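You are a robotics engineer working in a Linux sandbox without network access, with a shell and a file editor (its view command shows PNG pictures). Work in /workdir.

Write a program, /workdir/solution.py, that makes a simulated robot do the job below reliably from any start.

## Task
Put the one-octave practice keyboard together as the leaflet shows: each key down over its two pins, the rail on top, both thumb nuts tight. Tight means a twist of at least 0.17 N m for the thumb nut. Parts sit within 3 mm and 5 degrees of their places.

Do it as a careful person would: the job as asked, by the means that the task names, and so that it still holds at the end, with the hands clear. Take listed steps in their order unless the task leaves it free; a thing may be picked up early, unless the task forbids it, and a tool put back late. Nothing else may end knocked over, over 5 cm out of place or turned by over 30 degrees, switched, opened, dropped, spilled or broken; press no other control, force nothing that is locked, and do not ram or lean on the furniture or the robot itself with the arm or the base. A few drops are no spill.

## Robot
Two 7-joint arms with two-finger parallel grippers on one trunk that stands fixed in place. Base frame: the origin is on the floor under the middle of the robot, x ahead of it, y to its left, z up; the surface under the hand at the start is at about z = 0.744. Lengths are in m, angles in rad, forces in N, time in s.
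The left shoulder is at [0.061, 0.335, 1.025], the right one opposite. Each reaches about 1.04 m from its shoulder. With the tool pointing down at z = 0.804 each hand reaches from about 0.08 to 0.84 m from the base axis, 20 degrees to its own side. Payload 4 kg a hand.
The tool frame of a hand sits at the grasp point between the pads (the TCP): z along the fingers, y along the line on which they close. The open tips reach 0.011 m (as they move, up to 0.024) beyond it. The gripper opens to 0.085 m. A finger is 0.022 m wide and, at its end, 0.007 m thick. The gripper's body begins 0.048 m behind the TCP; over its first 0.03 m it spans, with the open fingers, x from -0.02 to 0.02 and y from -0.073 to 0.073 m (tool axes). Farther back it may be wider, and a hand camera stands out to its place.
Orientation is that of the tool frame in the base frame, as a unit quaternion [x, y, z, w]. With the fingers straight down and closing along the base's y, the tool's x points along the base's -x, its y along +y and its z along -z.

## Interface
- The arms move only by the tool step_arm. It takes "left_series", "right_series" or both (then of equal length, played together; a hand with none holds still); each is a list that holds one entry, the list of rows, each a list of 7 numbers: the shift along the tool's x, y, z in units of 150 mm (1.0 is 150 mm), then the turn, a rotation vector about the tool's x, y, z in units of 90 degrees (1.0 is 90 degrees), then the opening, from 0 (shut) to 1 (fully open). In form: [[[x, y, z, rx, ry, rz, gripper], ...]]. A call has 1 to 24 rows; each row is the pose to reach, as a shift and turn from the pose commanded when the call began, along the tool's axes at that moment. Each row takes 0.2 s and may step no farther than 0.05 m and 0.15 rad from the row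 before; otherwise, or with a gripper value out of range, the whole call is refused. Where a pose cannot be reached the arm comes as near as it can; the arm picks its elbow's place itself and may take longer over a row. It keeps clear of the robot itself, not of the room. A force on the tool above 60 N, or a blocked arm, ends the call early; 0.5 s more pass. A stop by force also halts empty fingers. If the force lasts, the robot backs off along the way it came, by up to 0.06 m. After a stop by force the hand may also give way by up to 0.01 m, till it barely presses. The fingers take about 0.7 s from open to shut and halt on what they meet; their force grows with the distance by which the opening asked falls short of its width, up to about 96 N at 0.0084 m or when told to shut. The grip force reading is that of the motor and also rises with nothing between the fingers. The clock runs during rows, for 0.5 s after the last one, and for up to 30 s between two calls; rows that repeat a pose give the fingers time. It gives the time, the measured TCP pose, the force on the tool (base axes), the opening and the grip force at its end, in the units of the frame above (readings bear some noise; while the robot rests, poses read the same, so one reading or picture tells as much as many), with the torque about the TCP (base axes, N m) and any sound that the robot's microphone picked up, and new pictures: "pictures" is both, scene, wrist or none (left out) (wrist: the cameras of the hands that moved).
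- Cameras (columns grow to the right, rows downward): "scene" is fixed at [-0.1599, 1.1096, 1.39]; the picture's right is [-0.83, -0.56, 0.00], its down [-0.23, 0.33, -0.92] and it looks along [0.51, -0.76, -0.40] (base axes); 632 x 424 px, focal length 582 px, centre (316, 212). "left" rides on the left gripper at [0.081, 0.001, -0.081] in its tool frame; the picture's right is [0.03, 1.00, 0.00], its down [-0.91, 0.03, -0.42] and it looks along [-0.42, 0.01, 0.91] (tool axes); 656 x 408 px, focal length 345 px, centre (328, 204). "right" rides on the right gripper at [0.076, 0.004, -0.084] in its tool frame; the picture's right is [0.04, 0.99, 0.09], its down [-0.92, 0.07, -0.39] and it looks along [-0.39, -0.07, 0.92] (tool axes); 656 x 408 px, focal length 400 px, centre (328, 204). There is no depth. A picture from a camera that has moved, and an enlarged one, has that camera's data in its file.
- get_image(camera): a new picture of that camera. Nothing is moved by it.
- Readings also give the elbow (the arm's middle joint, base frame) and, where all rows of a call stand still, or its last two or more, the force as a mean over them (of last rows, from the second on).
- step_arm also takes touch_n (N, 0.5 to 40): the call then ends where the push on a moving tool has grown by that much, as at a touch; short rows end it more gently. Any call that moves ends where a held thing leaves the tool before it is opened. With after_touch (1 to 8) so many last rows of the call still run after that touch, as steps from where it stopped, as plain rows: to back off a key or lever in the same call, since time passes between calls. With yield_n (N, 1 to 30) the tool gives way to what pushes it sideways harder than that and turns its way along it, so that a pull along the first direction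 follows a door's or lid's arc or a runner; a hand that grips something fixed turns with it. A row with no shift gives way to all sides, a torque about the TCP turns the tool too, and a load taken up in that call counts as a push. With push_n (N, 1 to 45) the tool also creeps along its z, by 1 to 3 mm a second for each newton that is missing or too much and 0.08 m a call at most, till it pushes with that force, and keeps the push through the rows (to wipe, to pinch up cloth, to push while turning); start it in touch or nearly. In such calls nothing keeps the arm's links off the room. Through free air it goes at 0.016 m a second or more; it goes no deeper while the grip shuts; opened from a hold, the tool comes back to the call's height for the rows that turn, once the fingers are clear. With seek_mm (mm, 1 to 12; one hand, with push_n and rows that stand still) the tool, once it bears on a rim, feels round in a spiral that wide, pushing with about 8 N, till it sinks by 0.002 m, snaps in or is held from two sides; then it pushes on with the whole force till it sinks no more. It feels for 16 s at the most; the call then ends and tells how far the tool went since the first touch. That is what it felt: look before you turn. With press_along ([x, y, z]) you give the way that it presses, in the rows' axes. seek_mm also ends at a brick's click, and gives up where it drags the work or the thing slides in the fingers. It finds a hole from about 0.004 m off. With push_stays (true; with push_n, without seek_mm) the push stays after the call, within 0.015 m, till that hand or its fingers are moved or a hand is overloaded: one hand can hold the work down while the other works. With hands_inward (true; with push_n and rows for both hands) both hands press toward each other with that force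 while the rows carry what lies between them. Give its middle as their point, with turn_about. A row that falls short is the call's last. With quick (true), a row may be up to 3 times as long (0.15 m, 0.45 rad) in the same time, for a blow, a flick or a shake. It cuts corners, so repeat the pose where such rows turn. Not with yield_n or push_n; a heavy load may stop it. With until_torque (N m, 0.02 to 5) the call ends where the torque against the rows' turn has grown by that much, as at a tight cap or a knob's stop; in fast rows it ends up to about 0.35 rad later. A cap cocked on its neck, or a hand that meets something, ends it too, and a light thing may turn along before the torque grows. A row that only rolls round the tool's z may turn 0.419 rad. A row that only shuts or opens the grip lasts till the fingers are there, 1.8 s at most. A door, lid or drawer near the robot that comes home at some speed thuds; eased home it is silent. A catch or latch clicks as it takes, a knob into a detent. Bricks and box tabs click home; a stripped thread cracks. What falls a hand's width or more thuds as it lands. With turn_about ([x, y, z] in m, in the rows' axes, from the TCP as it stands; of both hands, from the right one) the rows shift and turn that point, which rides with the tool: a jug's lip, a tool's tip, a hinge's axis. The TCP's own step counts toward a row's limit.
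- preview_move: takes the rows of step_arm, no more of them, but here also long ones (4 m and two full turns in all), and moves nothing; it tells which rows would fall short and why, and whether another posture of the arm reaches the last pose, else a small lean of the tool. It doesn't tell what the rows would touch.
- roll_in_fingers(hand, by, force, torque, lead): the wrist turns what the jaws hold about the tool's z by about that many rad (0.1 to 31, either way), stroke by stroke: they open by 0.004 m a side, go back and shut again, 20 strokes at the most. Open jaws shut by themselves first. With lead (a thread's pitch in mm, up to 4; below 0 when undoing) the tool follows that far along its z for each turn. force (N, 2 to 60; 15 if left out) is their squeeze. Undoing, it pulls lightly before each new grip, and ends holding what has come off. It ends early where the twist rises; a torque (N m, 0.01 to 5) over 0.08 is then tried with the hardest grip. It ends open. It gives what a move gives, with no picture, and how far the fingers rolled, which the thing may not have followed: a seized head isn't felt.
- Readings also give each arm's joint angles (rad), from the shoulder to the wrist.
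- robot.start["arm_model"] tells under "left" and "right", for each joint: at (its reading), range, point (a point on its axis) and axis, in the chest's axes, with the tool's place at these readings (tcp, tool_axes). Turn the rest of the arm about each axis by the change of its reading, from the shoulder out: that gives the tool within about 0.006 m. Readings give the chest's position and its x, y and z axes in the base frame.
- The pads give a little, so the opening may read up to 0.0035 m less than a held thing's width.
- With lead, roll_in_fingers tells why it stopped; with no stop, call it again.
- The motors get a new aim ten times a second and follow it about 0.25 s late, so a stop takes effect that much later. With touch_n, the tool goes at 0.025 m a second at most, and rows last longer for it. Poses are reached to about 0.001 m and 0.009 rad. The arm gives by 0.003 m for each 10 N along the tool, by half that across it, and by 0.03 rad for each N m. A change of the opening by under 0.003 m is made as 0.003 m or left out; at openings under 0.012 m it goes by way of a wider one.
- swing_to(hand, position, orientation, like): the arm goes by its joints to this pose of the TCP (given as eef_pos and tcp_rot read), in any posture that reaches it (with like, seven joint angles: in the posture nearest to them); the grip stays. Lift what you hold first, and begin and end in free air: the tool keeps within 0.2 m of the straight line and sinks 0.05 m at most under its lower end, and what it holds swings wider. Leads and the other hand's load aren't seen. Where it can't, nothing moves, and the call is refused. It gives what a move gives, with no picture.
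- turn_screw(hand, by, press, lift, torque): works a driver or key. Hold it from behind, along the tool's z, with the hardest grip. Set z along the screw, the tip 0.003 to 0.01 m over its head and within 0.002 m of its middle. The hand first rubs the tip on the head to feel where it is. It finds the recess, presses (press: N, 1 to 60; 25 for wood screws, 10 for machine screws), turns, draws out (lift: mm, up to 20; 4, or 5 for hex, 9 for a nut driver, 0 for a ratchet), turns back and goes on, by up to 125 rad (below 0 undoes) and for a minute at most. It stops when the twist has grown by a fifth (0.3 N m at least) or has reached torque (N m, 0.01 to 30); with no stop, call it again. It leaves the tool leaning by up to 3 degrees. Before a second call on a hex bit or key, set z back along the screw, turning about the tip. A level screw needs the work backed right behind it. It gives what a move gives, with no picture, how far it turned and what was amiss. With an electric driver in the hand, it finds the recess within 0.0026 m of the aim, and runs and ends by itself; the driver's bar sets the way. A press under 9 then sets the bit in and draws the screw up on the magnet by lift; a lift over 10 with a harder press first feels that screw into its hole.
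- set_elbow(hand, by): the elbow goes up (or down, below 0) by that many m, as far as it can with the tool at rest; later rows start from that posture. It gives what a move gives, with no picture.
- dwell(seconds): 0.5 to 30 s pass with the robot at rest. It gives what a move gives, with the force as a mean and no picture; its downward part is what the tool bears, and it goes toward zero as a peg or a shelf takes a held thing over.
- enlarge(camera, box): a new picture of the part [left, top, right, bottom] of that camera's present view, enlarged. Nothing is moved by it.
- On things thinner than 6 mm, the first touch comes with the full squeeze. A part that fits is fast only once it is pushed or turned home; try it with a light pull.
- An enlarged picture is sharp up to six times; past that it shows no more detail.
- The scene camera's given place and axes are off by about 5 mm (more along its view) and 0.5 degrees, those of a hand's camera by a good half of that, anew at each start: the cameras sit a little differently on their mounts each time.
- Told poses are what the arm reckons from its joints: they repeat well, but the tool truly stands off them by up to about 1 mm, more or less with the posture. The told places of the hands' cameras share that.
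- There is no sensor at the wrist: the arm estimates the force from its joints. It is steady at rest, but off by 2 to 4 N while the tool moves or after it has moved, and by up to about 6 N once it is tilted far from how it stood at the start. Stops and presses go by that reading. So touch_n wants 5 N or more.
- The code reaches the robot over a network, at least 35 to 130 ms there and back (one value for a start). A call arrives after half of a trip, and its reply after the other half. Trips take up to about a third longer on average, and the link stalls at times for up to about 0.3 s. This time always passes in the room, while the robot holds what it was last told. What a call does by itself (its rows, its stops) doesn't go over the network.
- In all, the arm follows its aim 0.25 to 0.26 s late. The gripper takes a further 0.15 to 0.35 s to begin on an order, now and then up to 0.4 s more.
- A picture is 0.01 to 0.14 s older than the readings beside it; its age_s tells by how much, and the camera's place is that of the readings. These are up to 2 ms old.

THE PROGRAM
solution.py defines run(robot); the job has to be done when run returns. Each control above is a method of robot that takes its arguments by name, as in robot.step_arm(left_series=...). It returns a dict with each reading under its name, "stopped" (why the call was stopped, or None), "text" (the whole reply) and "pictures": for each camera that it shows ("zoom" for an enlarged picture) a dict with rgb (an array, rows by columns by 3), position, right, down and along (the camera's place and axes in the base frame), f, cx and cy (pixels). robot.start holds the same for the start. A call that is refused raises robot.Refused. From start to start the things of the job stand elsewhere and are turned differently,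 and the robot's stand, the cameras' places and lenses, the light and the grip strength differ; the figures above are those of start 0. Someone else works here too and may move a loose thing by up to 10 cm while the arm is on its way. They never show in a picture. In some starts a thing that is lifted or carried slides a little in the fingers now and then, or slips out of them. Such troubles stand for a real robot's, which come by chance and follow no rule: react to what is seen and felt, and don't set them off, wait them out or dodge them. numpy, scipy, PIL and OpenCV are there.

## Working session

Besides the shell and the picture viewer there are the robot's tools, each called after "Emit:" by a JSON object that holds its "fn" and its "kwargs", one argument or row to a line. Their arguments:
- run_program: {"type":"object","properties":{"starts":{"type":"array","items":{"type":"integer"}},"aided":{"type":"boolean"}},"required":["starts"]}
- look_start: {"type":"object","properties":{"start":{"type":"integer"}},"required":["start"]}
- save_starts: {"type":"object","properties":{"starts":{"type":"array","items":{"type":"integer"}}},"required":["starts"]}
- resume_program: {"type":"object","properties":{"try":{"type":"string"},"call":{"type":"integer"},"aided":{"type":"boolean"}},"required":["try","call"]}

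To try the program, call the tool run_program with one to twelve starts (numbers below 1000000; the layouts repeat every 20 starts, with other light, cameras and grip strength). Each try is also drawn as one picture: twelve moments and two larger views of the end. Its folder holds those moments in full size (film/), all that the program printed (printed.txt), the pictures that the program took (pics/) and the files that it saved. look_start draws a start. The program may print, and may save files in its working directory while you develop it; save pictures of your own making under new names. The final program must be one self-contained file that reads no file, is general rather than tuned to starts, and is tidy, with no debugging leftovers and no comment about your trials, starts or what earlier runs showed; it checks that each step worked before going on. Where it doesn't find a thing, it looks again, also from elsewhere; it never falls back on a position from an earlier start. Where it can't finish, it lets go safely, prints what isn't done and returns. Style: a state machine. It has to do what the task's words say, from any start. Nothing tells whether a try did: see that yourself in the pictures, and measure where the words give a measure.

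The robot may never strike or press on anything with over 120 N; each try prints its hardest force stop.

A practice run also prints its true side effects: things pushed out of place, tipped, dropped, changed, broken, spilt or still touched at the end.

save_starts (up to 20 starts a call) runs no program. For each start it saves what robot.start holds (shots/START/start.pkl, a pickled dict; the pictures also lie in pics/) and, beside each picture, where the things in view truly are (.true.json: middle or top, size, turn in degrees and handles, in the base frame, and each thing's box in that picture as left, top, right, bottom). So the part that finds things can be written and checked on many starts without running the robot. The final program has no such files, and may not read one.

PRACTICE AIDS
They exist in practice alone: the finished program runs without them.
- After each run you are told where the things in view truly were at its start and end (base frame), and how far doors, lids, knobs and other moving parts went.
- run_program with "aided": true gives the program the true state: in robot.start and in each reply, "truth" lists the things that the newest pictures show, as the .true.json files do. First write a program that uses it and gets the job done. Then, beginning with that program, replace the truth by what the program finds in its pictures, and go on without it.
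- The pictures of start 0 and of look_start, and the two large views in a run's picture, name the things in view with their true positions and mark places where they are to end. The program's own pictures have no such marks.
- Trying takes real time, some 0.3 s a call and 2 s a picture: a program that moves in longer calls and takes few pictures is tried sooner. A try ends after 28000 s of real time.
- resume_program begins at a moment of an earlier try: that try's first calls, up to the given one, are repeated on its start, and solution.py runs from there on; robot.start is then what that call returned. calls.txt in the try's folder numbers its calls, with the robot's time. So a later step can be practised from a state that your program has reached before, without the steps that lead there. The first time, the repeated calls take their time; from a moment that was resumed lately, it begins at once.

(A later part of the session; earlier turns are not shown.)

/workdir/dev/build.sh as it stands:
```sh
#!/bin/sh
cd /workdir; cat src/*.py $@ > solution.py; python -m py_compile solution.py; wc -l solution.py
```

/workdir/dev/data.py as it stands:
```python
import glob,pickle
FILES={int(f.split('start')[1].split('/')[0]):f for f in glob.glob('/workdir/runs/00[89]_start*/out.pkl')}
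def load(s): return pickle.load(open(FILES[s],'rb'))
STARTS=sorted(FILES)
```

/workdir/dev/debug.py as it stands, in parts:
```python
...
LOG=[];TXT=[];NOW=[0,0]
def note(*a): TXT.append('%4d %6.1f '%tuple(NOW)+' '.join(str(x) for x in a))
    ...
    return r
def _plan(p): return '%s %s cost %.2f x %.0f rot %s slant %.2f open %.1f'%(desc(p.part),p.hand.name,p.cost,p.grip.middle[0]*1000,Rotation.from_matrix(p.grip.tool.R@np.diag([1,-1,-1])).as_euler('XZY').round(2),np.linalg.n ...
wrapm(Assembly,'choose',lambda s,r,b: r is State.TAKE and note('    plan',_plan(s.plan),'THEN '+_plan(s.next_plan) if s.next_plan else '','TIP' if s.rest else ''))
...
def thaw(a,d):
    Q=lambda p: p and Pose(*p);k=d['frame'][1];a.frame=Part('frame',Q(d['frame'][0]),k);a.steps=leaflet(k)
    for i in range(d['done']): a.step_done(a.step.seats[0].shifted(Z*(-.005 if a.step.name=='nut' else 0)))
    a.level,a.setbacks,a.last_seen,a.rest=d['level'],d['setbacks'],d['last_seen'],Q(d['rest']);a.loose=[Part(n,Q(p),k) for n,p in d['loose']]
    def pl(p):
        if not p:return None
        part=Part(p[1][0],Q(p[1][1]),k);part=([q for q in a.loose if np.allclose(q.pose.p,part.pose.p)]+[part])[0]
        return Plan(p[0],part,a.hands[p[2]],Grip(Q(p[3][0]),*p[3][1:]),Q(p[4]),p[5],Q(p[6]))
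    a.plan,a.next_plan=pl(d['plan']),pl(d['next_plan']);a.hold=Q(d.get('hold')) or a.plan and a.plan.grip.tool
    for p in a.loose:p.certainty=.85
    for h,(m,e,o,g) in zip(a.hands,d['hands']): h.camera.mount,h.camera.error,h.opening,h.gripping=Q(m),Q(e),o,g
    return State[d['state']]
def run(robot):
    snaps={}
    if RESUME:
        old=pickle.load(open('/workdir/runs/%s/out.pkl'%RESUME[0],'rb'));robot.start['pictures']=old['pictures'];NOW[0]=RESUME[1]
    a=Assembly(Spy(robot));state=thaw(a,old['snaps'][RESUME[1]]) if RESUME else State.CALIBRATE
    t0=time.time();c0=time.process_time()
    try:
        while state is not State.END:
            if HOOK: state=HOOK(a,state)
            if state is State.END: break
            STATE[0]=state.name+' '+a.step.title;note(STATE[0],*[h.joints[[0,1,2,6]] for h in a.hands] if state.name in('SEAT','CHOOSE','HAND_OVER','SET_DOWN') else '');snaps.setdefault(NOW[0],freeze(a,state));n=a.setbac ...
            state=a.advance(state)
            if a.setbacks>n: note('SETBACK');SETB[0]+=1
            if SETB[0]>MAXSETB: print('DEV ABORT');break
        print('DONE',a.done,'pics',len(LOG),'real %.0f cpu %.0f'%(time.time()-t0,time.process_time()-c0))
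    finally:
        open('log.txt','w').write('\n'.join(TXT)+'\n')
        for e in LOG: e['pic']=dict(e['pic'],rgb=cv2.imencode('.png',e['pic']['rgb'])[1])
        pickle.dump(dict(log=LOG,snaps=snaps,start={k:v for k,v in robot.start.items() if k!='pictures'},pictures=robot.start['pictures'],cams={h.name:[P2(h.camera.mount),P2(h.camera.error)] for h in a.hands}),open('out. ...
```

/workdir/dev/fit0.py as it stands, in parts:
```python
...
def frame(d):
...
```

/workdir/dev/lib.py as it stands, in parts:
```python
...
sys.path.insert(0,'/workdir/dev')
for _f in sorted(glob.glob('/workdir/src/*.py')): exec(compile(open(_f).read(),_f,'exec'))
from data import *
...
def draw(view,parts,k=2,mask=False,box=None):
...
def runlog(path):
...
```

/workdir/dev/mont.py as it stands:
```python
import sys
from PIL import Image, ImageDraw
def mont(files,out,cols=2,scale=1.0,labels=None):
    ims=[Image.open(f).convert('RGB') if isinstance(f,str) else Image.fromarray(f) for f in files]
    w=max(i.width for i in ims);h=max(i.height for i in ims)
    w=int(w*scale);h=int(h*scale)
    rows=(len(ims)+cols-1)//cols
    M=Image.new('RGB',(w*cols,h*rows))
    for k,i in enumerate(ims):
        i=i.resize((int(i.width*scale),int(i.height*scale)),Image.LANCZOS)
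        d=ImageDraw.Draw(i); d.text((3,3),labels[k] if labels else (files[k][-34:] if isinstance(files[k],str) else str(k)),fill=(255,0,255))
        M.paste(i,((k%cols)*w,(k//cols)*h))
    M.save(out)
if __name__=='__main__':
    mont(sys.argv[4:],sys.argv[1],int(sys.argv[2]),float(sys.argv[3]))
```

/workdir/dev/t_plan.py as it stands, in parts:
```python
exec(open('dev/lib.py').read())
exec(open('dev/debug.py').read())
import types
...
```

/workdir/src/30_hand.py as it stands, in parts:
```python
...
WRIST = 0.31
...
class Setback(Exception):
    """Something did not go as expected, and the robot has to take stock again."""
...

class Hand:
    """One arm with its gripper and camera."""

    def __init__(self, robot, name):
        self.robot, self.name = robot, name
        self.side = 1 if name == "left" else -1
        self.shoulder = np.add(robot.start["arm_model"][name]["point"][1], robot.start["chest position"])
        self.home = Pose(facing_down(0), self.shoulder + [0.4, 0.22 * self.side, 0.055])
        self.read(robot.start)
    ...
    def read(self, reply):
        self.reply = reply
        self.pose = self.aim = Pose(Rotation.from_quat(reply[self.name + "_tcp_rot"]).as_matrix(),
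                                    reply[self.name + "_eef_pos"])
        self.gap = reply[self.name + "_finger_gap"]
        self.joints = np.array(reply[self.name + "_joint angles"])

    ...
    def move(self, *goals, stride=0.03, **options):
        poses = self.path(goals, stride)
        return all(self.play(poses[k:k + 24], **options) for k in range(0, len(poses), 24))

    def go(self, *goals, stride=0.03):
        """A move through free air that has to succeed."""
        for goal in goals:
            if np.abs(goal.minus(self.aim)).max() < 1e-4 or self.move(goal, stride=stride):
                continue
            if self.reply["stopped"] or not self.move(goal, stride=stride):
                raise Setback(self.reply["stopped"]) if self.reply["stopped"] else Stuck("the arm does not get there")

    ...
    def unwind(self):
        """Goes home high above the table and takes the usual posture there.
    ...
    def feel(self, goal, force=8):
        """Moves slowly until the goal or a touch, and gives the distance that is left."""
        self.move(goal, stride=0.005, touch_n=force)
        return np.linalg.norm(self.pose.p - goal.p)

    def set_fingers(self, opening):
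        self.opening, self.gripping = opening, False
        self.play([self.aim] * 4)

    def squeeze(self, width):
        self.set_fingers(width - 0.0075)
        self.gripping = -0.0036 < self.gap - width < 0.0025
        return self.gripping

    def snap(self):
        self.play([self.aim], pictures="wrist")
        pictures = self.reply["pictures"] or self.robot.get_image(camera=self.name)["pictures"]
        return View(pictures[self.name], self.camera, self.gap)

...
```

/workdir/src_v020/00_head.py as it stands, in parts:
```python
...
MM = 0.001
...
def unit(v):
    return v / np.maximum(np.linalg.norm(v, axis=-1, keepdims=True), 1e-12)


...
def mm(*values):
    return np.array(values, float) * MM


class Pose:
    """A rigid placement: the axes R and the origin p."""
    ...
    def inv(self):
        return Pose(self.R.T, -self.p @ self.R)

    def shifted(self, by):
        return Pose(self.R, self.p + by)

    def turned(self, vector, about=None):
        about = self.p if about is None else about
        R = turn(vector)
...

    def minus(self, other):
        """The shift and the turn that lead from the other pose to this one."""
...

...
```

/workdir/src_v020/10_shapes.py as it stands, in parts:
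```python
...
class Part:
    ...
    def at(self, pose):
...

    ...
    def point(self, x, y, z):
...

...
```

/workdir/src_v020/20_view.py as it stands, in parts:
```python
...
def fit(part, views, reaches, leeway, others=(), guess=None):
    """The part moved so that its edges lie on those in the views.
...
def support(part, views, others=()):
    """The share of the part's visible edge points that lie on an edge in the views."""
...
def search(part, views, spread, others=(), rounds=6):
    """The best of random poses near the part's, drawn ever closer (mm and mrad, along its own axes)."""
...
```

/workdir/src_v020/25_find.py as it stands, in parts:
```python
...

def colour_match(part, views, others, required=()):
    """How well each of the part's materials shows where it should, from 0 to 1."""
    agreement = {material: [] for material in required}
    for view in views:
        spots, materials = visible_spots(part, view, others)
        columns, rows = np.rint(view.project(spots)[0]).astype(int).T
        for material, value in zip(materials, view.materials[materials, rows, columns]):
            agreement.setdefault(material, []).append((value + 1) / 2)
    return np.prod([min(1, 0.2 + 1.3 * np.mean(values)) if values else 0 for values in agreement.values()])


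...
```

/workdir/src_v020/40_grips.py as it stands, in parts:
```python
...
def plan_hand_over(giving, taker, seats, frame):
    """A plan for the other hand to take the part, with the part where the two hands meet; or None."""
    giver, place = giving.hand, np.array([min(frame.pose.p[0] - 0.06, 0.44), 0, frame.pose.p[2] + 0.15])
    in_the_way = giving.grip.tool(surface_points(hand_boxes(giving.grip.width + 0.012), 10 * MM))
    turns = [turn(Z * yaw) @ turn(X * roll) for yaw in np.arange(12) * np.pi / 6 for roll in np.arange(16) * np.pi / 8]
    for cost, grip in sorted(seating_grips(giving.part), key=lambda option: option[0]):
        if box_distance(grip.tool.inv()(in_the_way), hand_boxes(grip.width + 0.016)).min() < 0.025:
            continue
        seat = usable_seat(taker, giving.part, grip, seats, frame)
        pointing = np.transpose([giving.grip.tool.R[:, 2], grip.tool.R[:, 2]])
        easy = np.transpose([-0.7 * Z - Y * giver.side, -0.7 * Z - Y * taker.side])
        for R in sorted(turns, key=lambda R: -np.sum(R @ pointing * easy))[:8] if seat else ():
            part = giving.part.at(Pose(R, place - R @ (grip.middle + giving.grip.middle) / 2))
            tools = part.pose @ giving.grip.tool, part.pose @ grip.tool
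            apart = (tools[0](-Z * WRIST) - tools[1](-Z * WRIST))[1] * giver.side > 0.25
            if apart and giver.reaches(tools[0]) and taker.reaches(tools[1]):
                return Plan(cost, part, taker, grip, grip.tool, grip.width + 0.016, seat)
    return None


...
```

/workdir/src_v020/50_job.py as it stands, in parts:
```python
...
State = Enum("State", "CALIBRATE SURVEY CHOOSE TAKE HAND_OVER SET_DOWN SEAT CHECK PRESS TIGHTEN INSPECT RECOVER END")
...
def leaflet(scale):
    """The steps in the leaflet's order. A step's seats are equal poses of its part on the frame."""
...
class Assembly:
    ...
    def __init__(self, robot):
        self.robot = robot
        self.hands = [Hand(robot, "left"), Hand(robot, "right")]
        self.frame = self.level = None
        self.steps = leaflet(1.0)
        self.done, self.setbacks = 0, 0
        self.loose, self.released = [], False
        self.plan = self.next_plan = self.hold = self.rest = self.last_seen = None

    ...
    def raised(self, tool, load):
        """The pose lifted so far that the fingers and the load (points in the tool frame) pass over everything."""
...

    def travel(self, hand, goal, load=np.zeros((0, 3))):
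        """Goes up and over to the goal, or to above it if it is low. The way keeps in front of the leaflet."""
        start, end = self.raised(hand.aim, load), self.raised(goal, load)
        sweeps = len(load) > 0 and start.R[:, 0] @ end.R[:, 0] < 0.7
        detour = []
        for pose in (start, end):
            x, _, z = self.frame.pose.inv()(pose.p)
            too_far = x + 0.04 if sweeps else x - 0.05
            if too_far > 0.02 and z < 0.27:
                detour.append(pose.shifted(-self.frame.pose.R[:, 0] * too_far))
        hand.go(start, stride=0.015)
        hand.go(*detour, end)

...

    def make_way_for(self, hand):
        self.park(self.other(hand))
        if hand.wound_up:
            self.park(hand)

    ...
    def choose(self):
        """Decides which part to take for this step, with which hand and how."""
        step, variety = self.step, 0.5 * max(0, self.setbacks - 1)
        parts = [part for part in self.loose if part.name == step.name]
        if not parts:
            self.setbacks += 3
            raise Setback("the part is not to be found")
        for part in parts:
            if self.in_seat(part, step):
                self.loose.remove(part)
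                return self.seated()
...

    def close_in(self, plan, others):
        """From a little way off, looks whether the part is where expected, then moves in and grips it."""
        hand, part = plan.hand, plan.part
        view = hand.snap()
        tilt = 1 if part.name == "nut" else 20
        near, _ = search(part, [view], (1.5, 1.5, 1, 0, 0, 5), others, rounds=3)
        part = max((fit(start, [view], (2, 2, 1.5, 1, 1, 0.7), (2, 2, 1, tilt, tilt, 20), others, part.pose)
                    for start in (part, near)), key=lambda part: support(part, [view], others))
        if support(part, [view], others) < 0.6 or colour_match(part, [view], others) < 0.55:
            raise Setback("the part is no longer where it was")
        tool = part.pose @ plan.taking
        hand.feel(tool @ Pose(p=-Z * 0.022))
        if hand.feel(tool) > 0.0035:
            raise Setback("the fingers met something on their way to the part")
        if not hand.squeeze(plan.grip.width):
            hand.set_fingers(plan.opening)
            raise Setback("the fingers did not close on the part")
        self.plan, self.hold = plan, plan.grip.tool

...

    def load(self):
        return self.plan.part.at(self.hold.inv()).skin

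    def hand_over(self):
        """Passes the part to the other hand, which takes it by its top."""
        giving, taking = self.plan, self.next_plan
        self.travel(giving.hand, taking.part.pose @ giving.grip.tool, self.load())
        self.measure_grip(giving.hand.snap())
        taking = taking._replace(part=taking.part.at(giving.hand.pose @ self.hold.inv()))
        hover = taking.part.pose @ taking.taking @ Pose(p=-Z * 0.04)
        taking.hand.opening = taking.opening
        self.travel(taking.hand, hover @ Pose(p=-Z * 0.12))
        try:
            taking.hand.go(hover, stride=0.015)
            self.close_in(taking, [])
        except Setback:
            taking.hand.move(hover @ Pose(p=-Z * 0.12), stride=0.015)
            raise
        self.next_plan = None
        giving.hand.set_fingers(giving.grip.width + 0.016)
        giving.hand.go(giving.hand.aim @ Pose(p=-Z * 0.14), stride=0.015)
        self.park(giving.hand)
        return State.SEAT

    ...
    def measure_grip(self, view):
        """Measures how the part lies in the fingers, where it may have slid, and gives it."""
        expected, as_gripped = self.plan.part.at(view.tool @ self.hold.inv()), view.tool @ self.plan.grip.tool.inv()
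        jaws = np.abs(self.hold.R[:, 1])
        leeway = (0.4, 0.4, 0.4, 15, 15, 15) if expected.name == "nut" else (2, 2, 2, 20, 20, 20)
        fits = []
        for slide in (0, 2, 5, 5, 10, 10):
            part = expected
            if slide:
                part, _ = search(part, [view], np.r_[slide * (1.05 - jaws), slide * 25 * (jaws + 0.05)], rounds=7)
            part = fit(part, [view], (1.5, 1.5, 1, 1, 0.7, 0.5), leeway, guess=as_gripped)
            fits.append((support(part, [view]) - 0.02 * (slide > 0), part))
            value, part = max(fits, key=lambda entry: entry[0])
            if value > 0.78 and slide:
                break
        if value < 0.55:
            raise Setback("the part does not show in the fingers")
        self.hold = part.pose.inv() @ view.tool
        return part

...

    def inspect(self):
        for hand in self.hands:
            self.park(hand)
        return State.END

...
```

```bash
cd /workdir && cat > dev/t_ho.py <<'E'
exec(open('/workdir/dev/lib.py').read())
for r in sys.argv[1:]:
    V=runlog(r)
    for i,v in enumerate(V[:-1]):
        if v.tag.startswith('HAND_OVER') and V[i+1].tag==v.tag and V[i+1].hand!=v.hand:
            part=v.parts[-1];views=[v,V[i+1]];old=V[i+1].parts[-1]
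            out=[]
            for k in range(3):
                near,_=search(part,views,(2,1.5,3,0,30,5),rounds=5)
                p=max((fit(s,views,(2,2,1.5,1,1,.7),(3,3,3,40,40,40),(),part.pose) for s in(part,near)),key=lambda p:support(p,views))
                print(r,i,part.name,'old',(part.pose.inv()(old.point(35,0,0))-mm(35,0,0)*p.scale)*1000,'new',(part.pose.inv()(p.point(35,0,0))-mm(35,0,0)*p.scale)*1000,p.pose.minus(part.pose)[3:]@part.pose.R*1000,np.array([support(p,[w]) for w in views]))
E
python dev/t_ho.py 020_start42 020_start13 020_start5 020_start15 020_start18 020_start9 016_start2 016_start12
```

```text
020_start42 46 F old [-0.21  0.41  0.91] new [-0.23  0.23  0.86] [-12.83   0.73   2.13] [0.71 0.85]
020_start42 46 F old [-0.21  0.41  0.91] new [-0.23  0.23  0.86] [-12.83   0.73   2.13] [0.71 0.85]
020_start42 46 F old [-0.21  0.41  0.91] new [-0.23  0.23  0.86] [-12.83   0.73   2.13] [0.71 0.85]
020_start42 68 A old [ 0.17  0.58 -1.07] new [ 0.18  0.22 -1.18] [-17.15   7.21   1.91] [0.82 0.67]
020_start42 68 A old [ 0.17  0.58 -1.07] new [ 0.18  0.2  -1.15] [-17.26   6.99   1.79] [0.82 0.68]
020_start42 68 A old [ 0.17  0.58 -1.07] new [ 0.18  0.22 -1.16] [-16.97   7.1    1.91] [0.82 0.67]
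020_start42 74 A old [-0.    0.32  0.2 ] new [-0.08  0.19  0.09] [-10.26   1.78   1.4 ] [0.76 0.77]
020_start42 74 A old [-0.    0.32  0.2 ] new [-0.08  0.19  0.09] [-10.26   1.78   1.4 ] [0.76 0.77]
020_start42 74 A old [-0.    0.32  0.2 ] new [-0.12  0.19  0.04] [-10.33   2.85   1.52] [0.76 0.77]
020_start42 91 black old [-0.05  0.25  2.24] new [-0.17  0.32  2.1 ] [-14.47 -11.59   6.39] [0.79 0.81]
020_start42 91 black old [-0.05  0.25  2.24] new [-0.17  0.32  2.1 ] [-14.47 -11.59   6.39] [0.79 0.81]
020_start42 91 black old [-0.05  0.25  2.24] new [-0.17  0.32  2.1 ] [-14.47 -11.59   6.39] [0.79 0.81]
020_start13 20 C old [-0.17  1.11  0.05] new [-0.16  1.01  0.03] [-19.21  -1.54   2.04] [0.8  0.93]
020_start13 20 C old [-0.17  1.11  0.05] new [-0.16  1.01  0.03] [-19.05  -1.56   2.06] [0.8  0.93]
020_start13 20 C old [-0.17  1.11  0.05] new [-0.16  1.01  0.03] [-19.2   -1.56   2.01] [0.8  0.93]
020_start5 72 black old [-0.63  1.27  0.3 ] new [-0.88  1.13 -0.12] [-26.11  -0.77   9.89] [0.8  0.89]
020_start5 72 black old [-0.63  1.27  0.3 ] new [-0.88  1.13 -0.12] [-26.18  -0.77   9.87] [0.8  0.89]
020_start5 72 black old [-0.63  1.27  0.3 ] new [-0.88  1.13 -0.12] [-26.52  -0.77   9.88] [0.8  0.91]
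020_start15 59 F old [-1.56  1.39 -0.5 ] new [-0.23  0.93 -0.16] [-17.81   4.67   4.58] [0.7  0.65]
020_start15 59 F old [-1.56  1.39 -0.5 ] new [-0.23  0.93 -0.16] [-17.81   4.67   4.58] [0.7  0.65]
020_start15 59 F old [-1.56  1.39 -0.5 ] new [-0.23  0.93 -0.16] [-17.81   4.67   4.58] [0.7  0.65]Traceback (most recent call last):
  File "/workdir/dev/t_ho.py", line 6, in <module>
    part=v.parts[-1];views=[v,V[i+1]];old=V[i+1].parts[-1]
                                          ~~~~~~~~~~~~^^^^
IndexError: list index out of range
```

```bash
cd /workdir && python - <<'E'
exec(open('/workdir/dev/lib.py').read())
V=runlog('020_start42')
ims=[draw(V[i],V[i].parts,2.5,box=[260,0,400,408]) for i in (67,68,69,73,74,75)]
mont(ims,'/workdir/pics/a.png',6,labels='67 68 69 73 74 75'.split())
views=[V[68],V[69]];part=V[68].parts[-1]
for a in np.arange(-.1,.11,.02):
    s=part.at(part.pose.turned(part.pose.R[:,1]*a,part.point(-62,0,7)))
    p=fit(s,views,(2,2,1.5,1,1,.7),(3,3,3,40,40,40))
    print('%.2f'%a,(part.pose.inv()(p.point(35,0,0))-mm(35,0,0)*p.scale)*1000,p.pose.minus(part.pose)[3:]@part.pose.R*1000,np.array([support(p,[w]) for w in views]))
E
sed -n '296,306p' runs/020_start42/calls.txt | cut -c1-300
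```

```text
-0.10 [-0.44  0.01  4.21] [-16.18 -56.37  -1.98] [0.53 0.61]
-0.08 [0.02 0.09 4.28] [-15.45 -32.57  -0.34] [0.67 0.64]
-0.06 [-0.38  0.19  3.72] [-13.03 -25.47   0.79] [0.72 0.6 ]
-0.04 [-0.41  0.2   3.67] [-13.07 -24.84   0.93] [0.72 0.61]
-0.02 [-0.01  0.19  0.37] [-15.39  -2.89   1.18] [0.74 0.63]
0.00 [ 0.18  0.2  -1.14] [-17.25   6.97   1.79] [0.82 0.67]
0.02 [ 0.24  0.24 -1.93] [-16.75  12.35   2.27] [0.84 0.64]
0.04 [ 0.93  0.36 -7.15] [-18.14  46.19   3.96] [0.8  0.81]
0.06 [ 0.87  0.36 -7.27] [-18.43  50.13   4.2 ] [0.72 0.8 ]
0.08 [ 0.79  0.37 -7.39] [-17.89  53.16   4.3 ] [0.6 0.8]
0.10 [ 0.82  0.37 -7.36] [-17.42  55.21   4.53] [0.62 0.83]
296 662.9 s step_arm
297 665.1 s step_arm
298 665.8 s step_arm
299 667.3 s step_arm
300 668.9 s step_arm
301 670.9 s step_arm
302 672.8 s step_arm
303 675.6 s step_arm
304 681.0 s step_arm
305 684.9 s step_arm
306 691.2 s step_arm
```

View /workdir/pics/a.png

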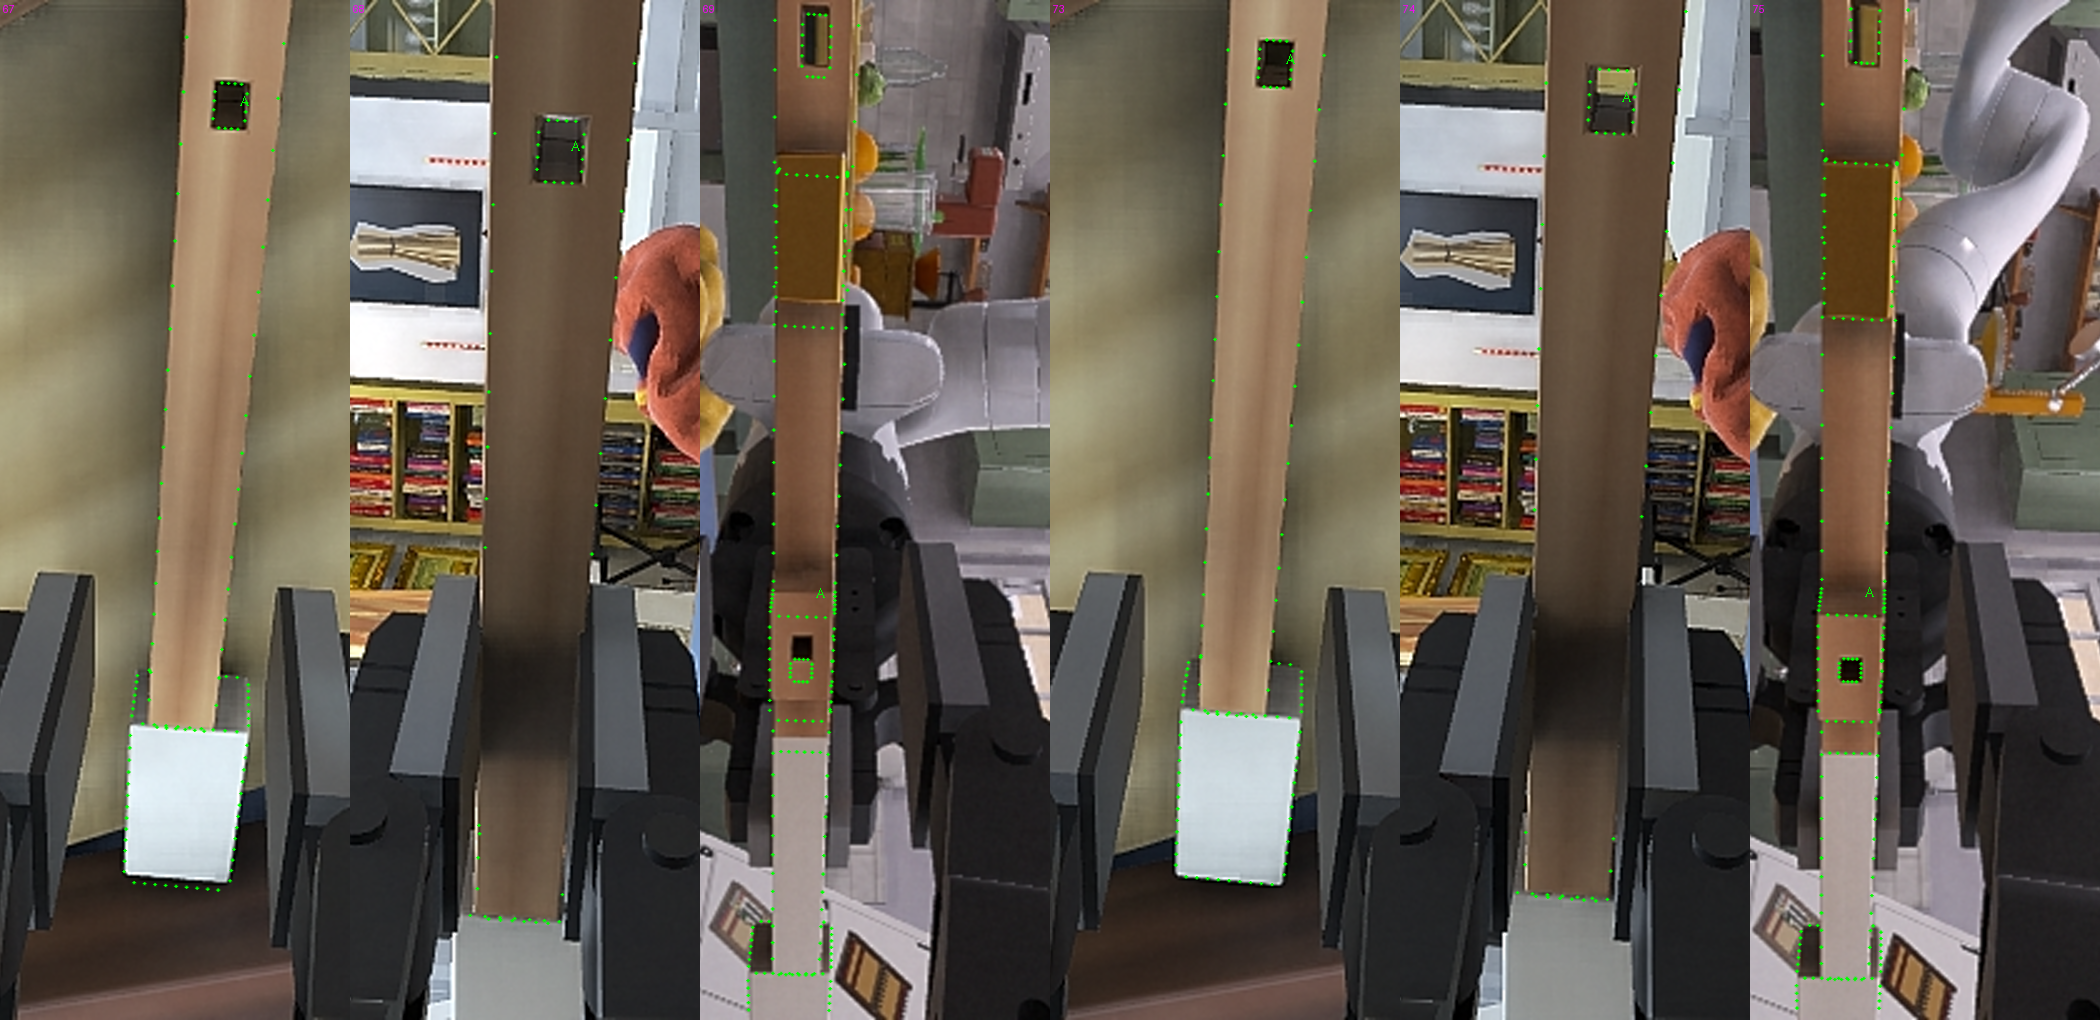

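```bash
cd /workdir && python - <<'E'
def sub(p,old,new):
    s=open(p).read();assert s.count(old)==1,(p,old,s.count(old));open(p,'w').write(s.replace(old,new))
def between(p,a,b,new):
    s=open(p).read();i=s.index(a);j=s.index(b,i);open(p,'w').write(s[:i]+new+s[j:])
J='src/50_job.py'
between(J,'    def travel(self','    def make_way_for','''    def cross(self, hand, goal, load):
        """Goes up and over to the goal, or to above it if it is low.

        The tool turns round only while it points down, and keeps in front of the leaflet.
        """
        start, end = self.raised(hand.aim, load), self.raised(goal, load)
        first, last = (self.raised(plumb(pose), load) if pose.R[2, 2] > -0.5 else pose for pose in (start, end))
        sweeps = len(load) > 0 and first.R[:, 0] @ last.R[:, 0] < 0.7
        detour = []
        for pose in (first, last):
            x, _, z = self.frame.pose.inv()(pose.p)
            too_far = x + 0.04 if sweeps else x - 0.05
            if too_far > 0.02 and z < 0.27:
                detour.append(pose.shifted(-self.frame.pose.R[:, 0] * too_far))
        hand.go(start, stride=0.015)
        hand.go(first, *detour, last, end)

    def travel(self, hand, goal, load=np.zeros((0, 3))):
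        try:
            self.cross(hand, goal, load)
        except Stuck:
            hand.unwind()
            self.cross(hand, goal, load)

    def park(self, hand):
        if np.linalg.norm(hand.pose.p - hand.home.p) > 0.02:
            self.travel(hand, hand.home)
        if hand.wound_up:
            hand.unwind()

''')
between(J,'    def close_in(self','    def load(self','''    def close_in(self, plan, side_view, others):
        """From a little way off, looks whether the part is where expected, then moves in and grips it."""
        hand = plan.hand
        view = hand.snap()
        part = refine(plan.part, [side_view, view], others)
        if support(part, [view], others) < 0.6 or colour_match(part, [view], others) < 0.55:
            raise Setback("the part is no longer where it was")
        tool = part.pose @ plan.taking
        hand.feel(tool @ Pose(p=-Z * 0.022))
        if hand.feel(tool) > 0.003:
            raise Setback("the fingers met something on their way to the part")
        if not hand.squeeze(plan.grip.width):
            hand.set_fingers(plan.opening)
            raise Setback("the fingers did not close on the part")
        self.plan = plan
        self.hold = self.first_hold = plan.grip.tool @ Pose(p=tool.inv()(hand.pose.p) * [1, 0, 1])

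    def take(self):
        """Looks at the part from close by, grips it and lifts it."""
        plan, hand = self.plan, self.plan.hand
        self.make_way_for(hand)
        self.loose.remove(plan.part)
        self.last_seen = plan.part.pose.p
        hover = plan.part.pose @ plan.taking @ Pose(p=-Z * 0.04)
        hand.opening = plan.opening
        self.travel(hand, min((hover @ Pose(p=Y * aside) for aside in (-0.04, 0.04)), key=hand.stretch))
        side_view = hand.snap()
        hand.go(Pose(hover.R, [*hover.p[:2], max(hover.p[2], hand.aim.p[2])]))
        hand.feel(hover)
        self.close_in(plan, side_view, [self.frame] + self.loose)
        self.travel(hand, hand.aim, self.load())
        return State.HAND_OVER if self.next_plan else State.SET_DOWN if self.rest else State.SEAT

''')
sub(J,'''        self.measure_grip(giving.hand.snap())
''','''        view = giving.hand.snap()
        self.measure_grip(view)
''')
sub(J,'self.close_in(taking, [])','self.close_in(taking, view, [])')
sub(J,'view.tool @ self.plan.grip.tool.inv()\n','view.tool @ self.first_hold.inv()\n')
sub(J,'self.plan = self.next_plan = self.hold = self.rest','self.plan = self.next_plan = self.first_hold = self.hold = self.rest')
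sub('src/30_hand.py','''class Hand:''','''def plumb(tool):
    """The tool swung straight down under its wrist, at the same height."""
    hinge = np.cross(tool.R[:, 2], -Z)
    hanging = tool.turned(unit(hinge) * np.arccos(-tool.R[2, 2]), tool(-Z * WRIST))
    return Pose(hanging.R, [*hanging.p[:2], tool.p[2]])


class Hand:''')
sub('src/25_find.py','''def colour_match(''','''def refine(part, views, others):
    """The part fitted to close views. Its depth and its slope are the least sure, so several are tried."""
    tilt, depth = 1 if part.name == "nut" else 30, views[-1].tool.R[:, 2]
    hinge = np.cross(depth, part.pose.R[:, 0]) * tilt * MM
    starts = [search(part, views, (2, 2, 2, 0, 0, 5), others, rounds=3)[0]]
    starts += [part.at(part.pose.turned(hinge * slope).shifted(depth * deeper))
               for slope in (0, -1.4, 1.4) for deeper in mm(0, -4, 4)]
    fits = [fit(start, views, (2, 2, 1.5, 1, 1, 0.7), (3, 3, 3, tilt, tilt, 30), others, part.pose) for start in starts]
    return max(fits, key=lambda fitted: support(fitted, views, others))


def colour_match(''')
sub('src/40_grips.py','''        for R in sorted(turns, key=lambda R: -np.sum(R @ pointing * easy))[:8] if seat else ():''',
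'''        for R in sorted(turns, key=lambda R: -np.sum(R @ pointing * easy) - 0.01 * R[0, 0])[:8] if seat else ():''')
sub('src/30_hand.py','''            if np.abs(goal.minus(self.aim)).max() < 1e-4 or self.move(goal, stride=stride):''','''            if np.abs(goal.minus(self.aim)).max() < 1e-4 or self.move(goal, stride=stride):''')
s=open('dev/debug.py').read()
s=s.replace("a.hold=Q(d.get('hold')) or a.plan and a.plan.grip.tool","a.hold=a.first_hold=Q(d.get('hold')) or a.plan and a.plan.grip.tool")
s=s.replace("h.joints[[0,1,2,6]]","h.joints[[0,1,2,5,6]]")
s=s.replace("def _plan(p)","_rf=refine\ndef refine(part,views,others):\n    r=_rf(part,views,others);LOG[views[0].n]['parts'].append((r.name,r.pose.R,r.pose.p,r.scale));note('    refine',r.pose.minus(part.pose)*1000,'%.2f'%support(r,views[:1],others));return r\ndef _plan(p)")
open('dev/debug.py','w').write(s)
E
grep -n "1e-4" src/30_hand.py
```

```text
104:            if np.abs(goal.minus(self.aim)).max() < 1e-4 or self.move(goal, stride=stride):
```

```bash
cd /workdir && cat > dev/ed.py <<'E'
def sub(p,old,new):
    s=open(p).read();assert s.count(old)==1,(p,old,s.count(old));open(p,'w').write(s.replace(old,new))
def between(p,a,b,new):
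    s=open(p).read();i=s.index(a);j=s.index(b,i);open(p,'w').write(s[:i]+new+s[j:])
HD,S,V,F,H,G,J=['/workdir/src/'+n+'.py' for n in '00_head 10_shapes 20_view 25_find 30_hand 40_grips 50_job'.split()]
E
python - <<'E'
exec(open('/workdir/dev/ed.py').read())
sub(J,'''        hand.go(first, *detour, last, end)
''','''        hand.go(*(pose for pose in (first, *detour, last) if pose not in (start, end)), end)
''')
sub(J,'0.5 * max(0, self.setbacks - 1)','0.15 * self.setbacks ** 1.5')
s=open(J).read().replace('INSPECT','WITHDRAW').replace('    def inspect(self):\n','    def withdraw(self):\n        """Takes both hands clear of the work."""\n');open(J,'w').write(s)
E
cat > dev/t_ho.py <<'E'
exec(open('/workdir/dev/lib.py').read())
for r in sys.argv[1:]:
    V=runlog(r)
    for i,v in enumerate(V[:-1]):
        if v.tag.startswith('HAND_OVER') and V[i+1].tag==v.tag and V[i+1].hand!=v.hand:
            part=v.parts[-1];views=[v,V[i+1]];t=time.time()
            p=refine(part,views,[])
            print(r,i,part.name,'new',(part.pose.inv()(p.point(35,0,0))-mm(35,0,0)*p.scale)*1000,p.pose.minus(part.pose)[3:]@part.pose.R*1000,np.array([support(p,[w]) for w in views]),'%.1f s'%(time.time()-t))
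E
python dev/t_ho.py 020_start42 020_start13 020_start5 020_start15; cat dev/t_plan.py | head -30; dev/build.sh dev/debug.py
```

```text
020_start42 46 F new [-0.12  0.27  0.94] [-10.37  -4.81   2.29] [0.84 0.82] 0.2 s
020_start42 68 A new [ 1.04  0.35 -6.99] [-17.92  43.02   3.71] [0.82 0.81] 0.2 s
020_start42 74 A new [0.   0.17 0.25] [-10.67  -4.4    0.91] [0.77 0.78] 0.2 s
020_start42 91 black new [-0.18  0.34  2.1 ] [-13.39 -11.67   6.56] [0.79 0.82] 0.2 s
020_start13 20 C new [-0.16  1.07  0.04] [-16.55  -1.52   1.98] [0.79 0.93] 0.2 s
020_start5 72 black new [-0.86  1.2  -0.09] [-20.71  -0.79   9.74] [0.8  0.88] 0.2 s
020_start15 59 F new [-0.24  0.99 -0.18] [-13.69   4.76   4.62] [0.7  0.65] 0.1 s
exec(open('dev/lib.py').read())
exec(open('dev/debug.py').read())
import types
def one(s):
    V,cams,T,f=calibrated(s);txt='%d:'%s;L=[];t=time.time()
    for name,hand,most in(('D','left',7),('black','right',5),('rail','right',1),('nut','right',2)):
        W=[v for v in V if v.hand==hand and v.tag in('survey','extra','find')]
        L+=find_parts(name,f,W,L,most)[0]
    txt+=' find %.0fs'%(time.time()-t);t=time.time()
    a=Assembly(types.SimpleNamespace(start=load(s)['start']));a.frame=f;a.steps=leaflet(f.scale);a.loose=L;a.level=f.pose.p[2]
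    for i in range(15):
        try:
            a.choose();p=a.plan;a.loose.remove(p.part)
            if a.next_plan or p.cost>1.3: txt+='\n     '+a.step.title+TXT[-1][20:]
            elif p.cost>.3: txt+=' %s/%s %.1f'%(p.part.name,p.hand.name[0],p.cost)
        except Setback as e: txt+='\n     FAIL %s %s'%(a.step.title,e)
        a.step_done(a.step.seats[0])
    return txt+' plan %.0fs'%(time.time()-t)
from multiprocessing import Pool
with Pool(2) as p:
    for t in p.imap(one,[int(a) for a in sys.argv[1:]] or STARTS):print(t,flush=True)
1600 solution.py
```

```bash
cd /workdir && grep -h THEN runs/0[12]*/log.txt | sed 's/.*plan //; s/cost[^T]*THEN/THEN/' | cut -c1-110
```

```text
rail(456 -167 746 h2 t89 q0.63) right THEN rail(356 -6 876 h180 t45 q0.00) left cost 0.00 x 25 rot [0. 0. 0.] 
black(427 -75 761 h3 t179 q0.69) right THEN black(388 -12 882 h0 t90 q0.00) left cost 0.00 x 35 rot [0. 0. 0.]
C(394 620 749 h-28 t89 q0.84) left THEN C(426 7 886 h180 t45 q0.00) right cost 0.45 x 35 rot [ 0.    0.   -0.1
black(455 -77 760 h8 t93 q0.70) right THEN black(416 4 888 h150 t45 q0.00) left cost 0.00 x 35 rot [0. 0. 0.] 
black(461 -112 759 h8 t105 q0.74) right THEN black(463 -9 888 h0 t45 q0.00) left cost 0.00 x 35 rot [0. 0. 0.]
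C(524 580 757 h4 t89 q0.84) left THEN C(437 6 895 h180 t45 q0.00) right cost 1.22 x 56 rot [ 0.   0.  -0.3] sl
F(694 350 762 h-17 t74 q0.82) left THEN F(525 7 877 h0 t45 q0.00) right cost 2.39 x -125 rot [0. 0. 0.] slant 
F(487 198 779 h0 t179 q0.92) left THEN F(426 8 896 h180 t90 q0.00) right cost 0.00 x 35 rot [0. 0. 0.] slant 0
A(501 293 780 h61 t175 q0.63) left THEN A(426 8 896 h180 t90 q0.00) right cost 0.00 x 35 rot [0. 0. 0.] slant 
A(501 294 789 h61 t171 q0.88) left THEN A(424 8 896 h180 t90 q0.00) right cost 0.00 x 35 rot [0. 0. 0.] slant 
black(457 -90 772 h5 t178 q0.90) right THEN black(454 -8 896 h0 t90 q0.00) left cost 0.00 x 35 rot [0. 0. 0.] 
black(471 42 741 h26 t86 q0.72) left THEN black(468 5 881 h180 t45 q0.00) right cost 1.12 x 79 rot [ 0.    0. 
```

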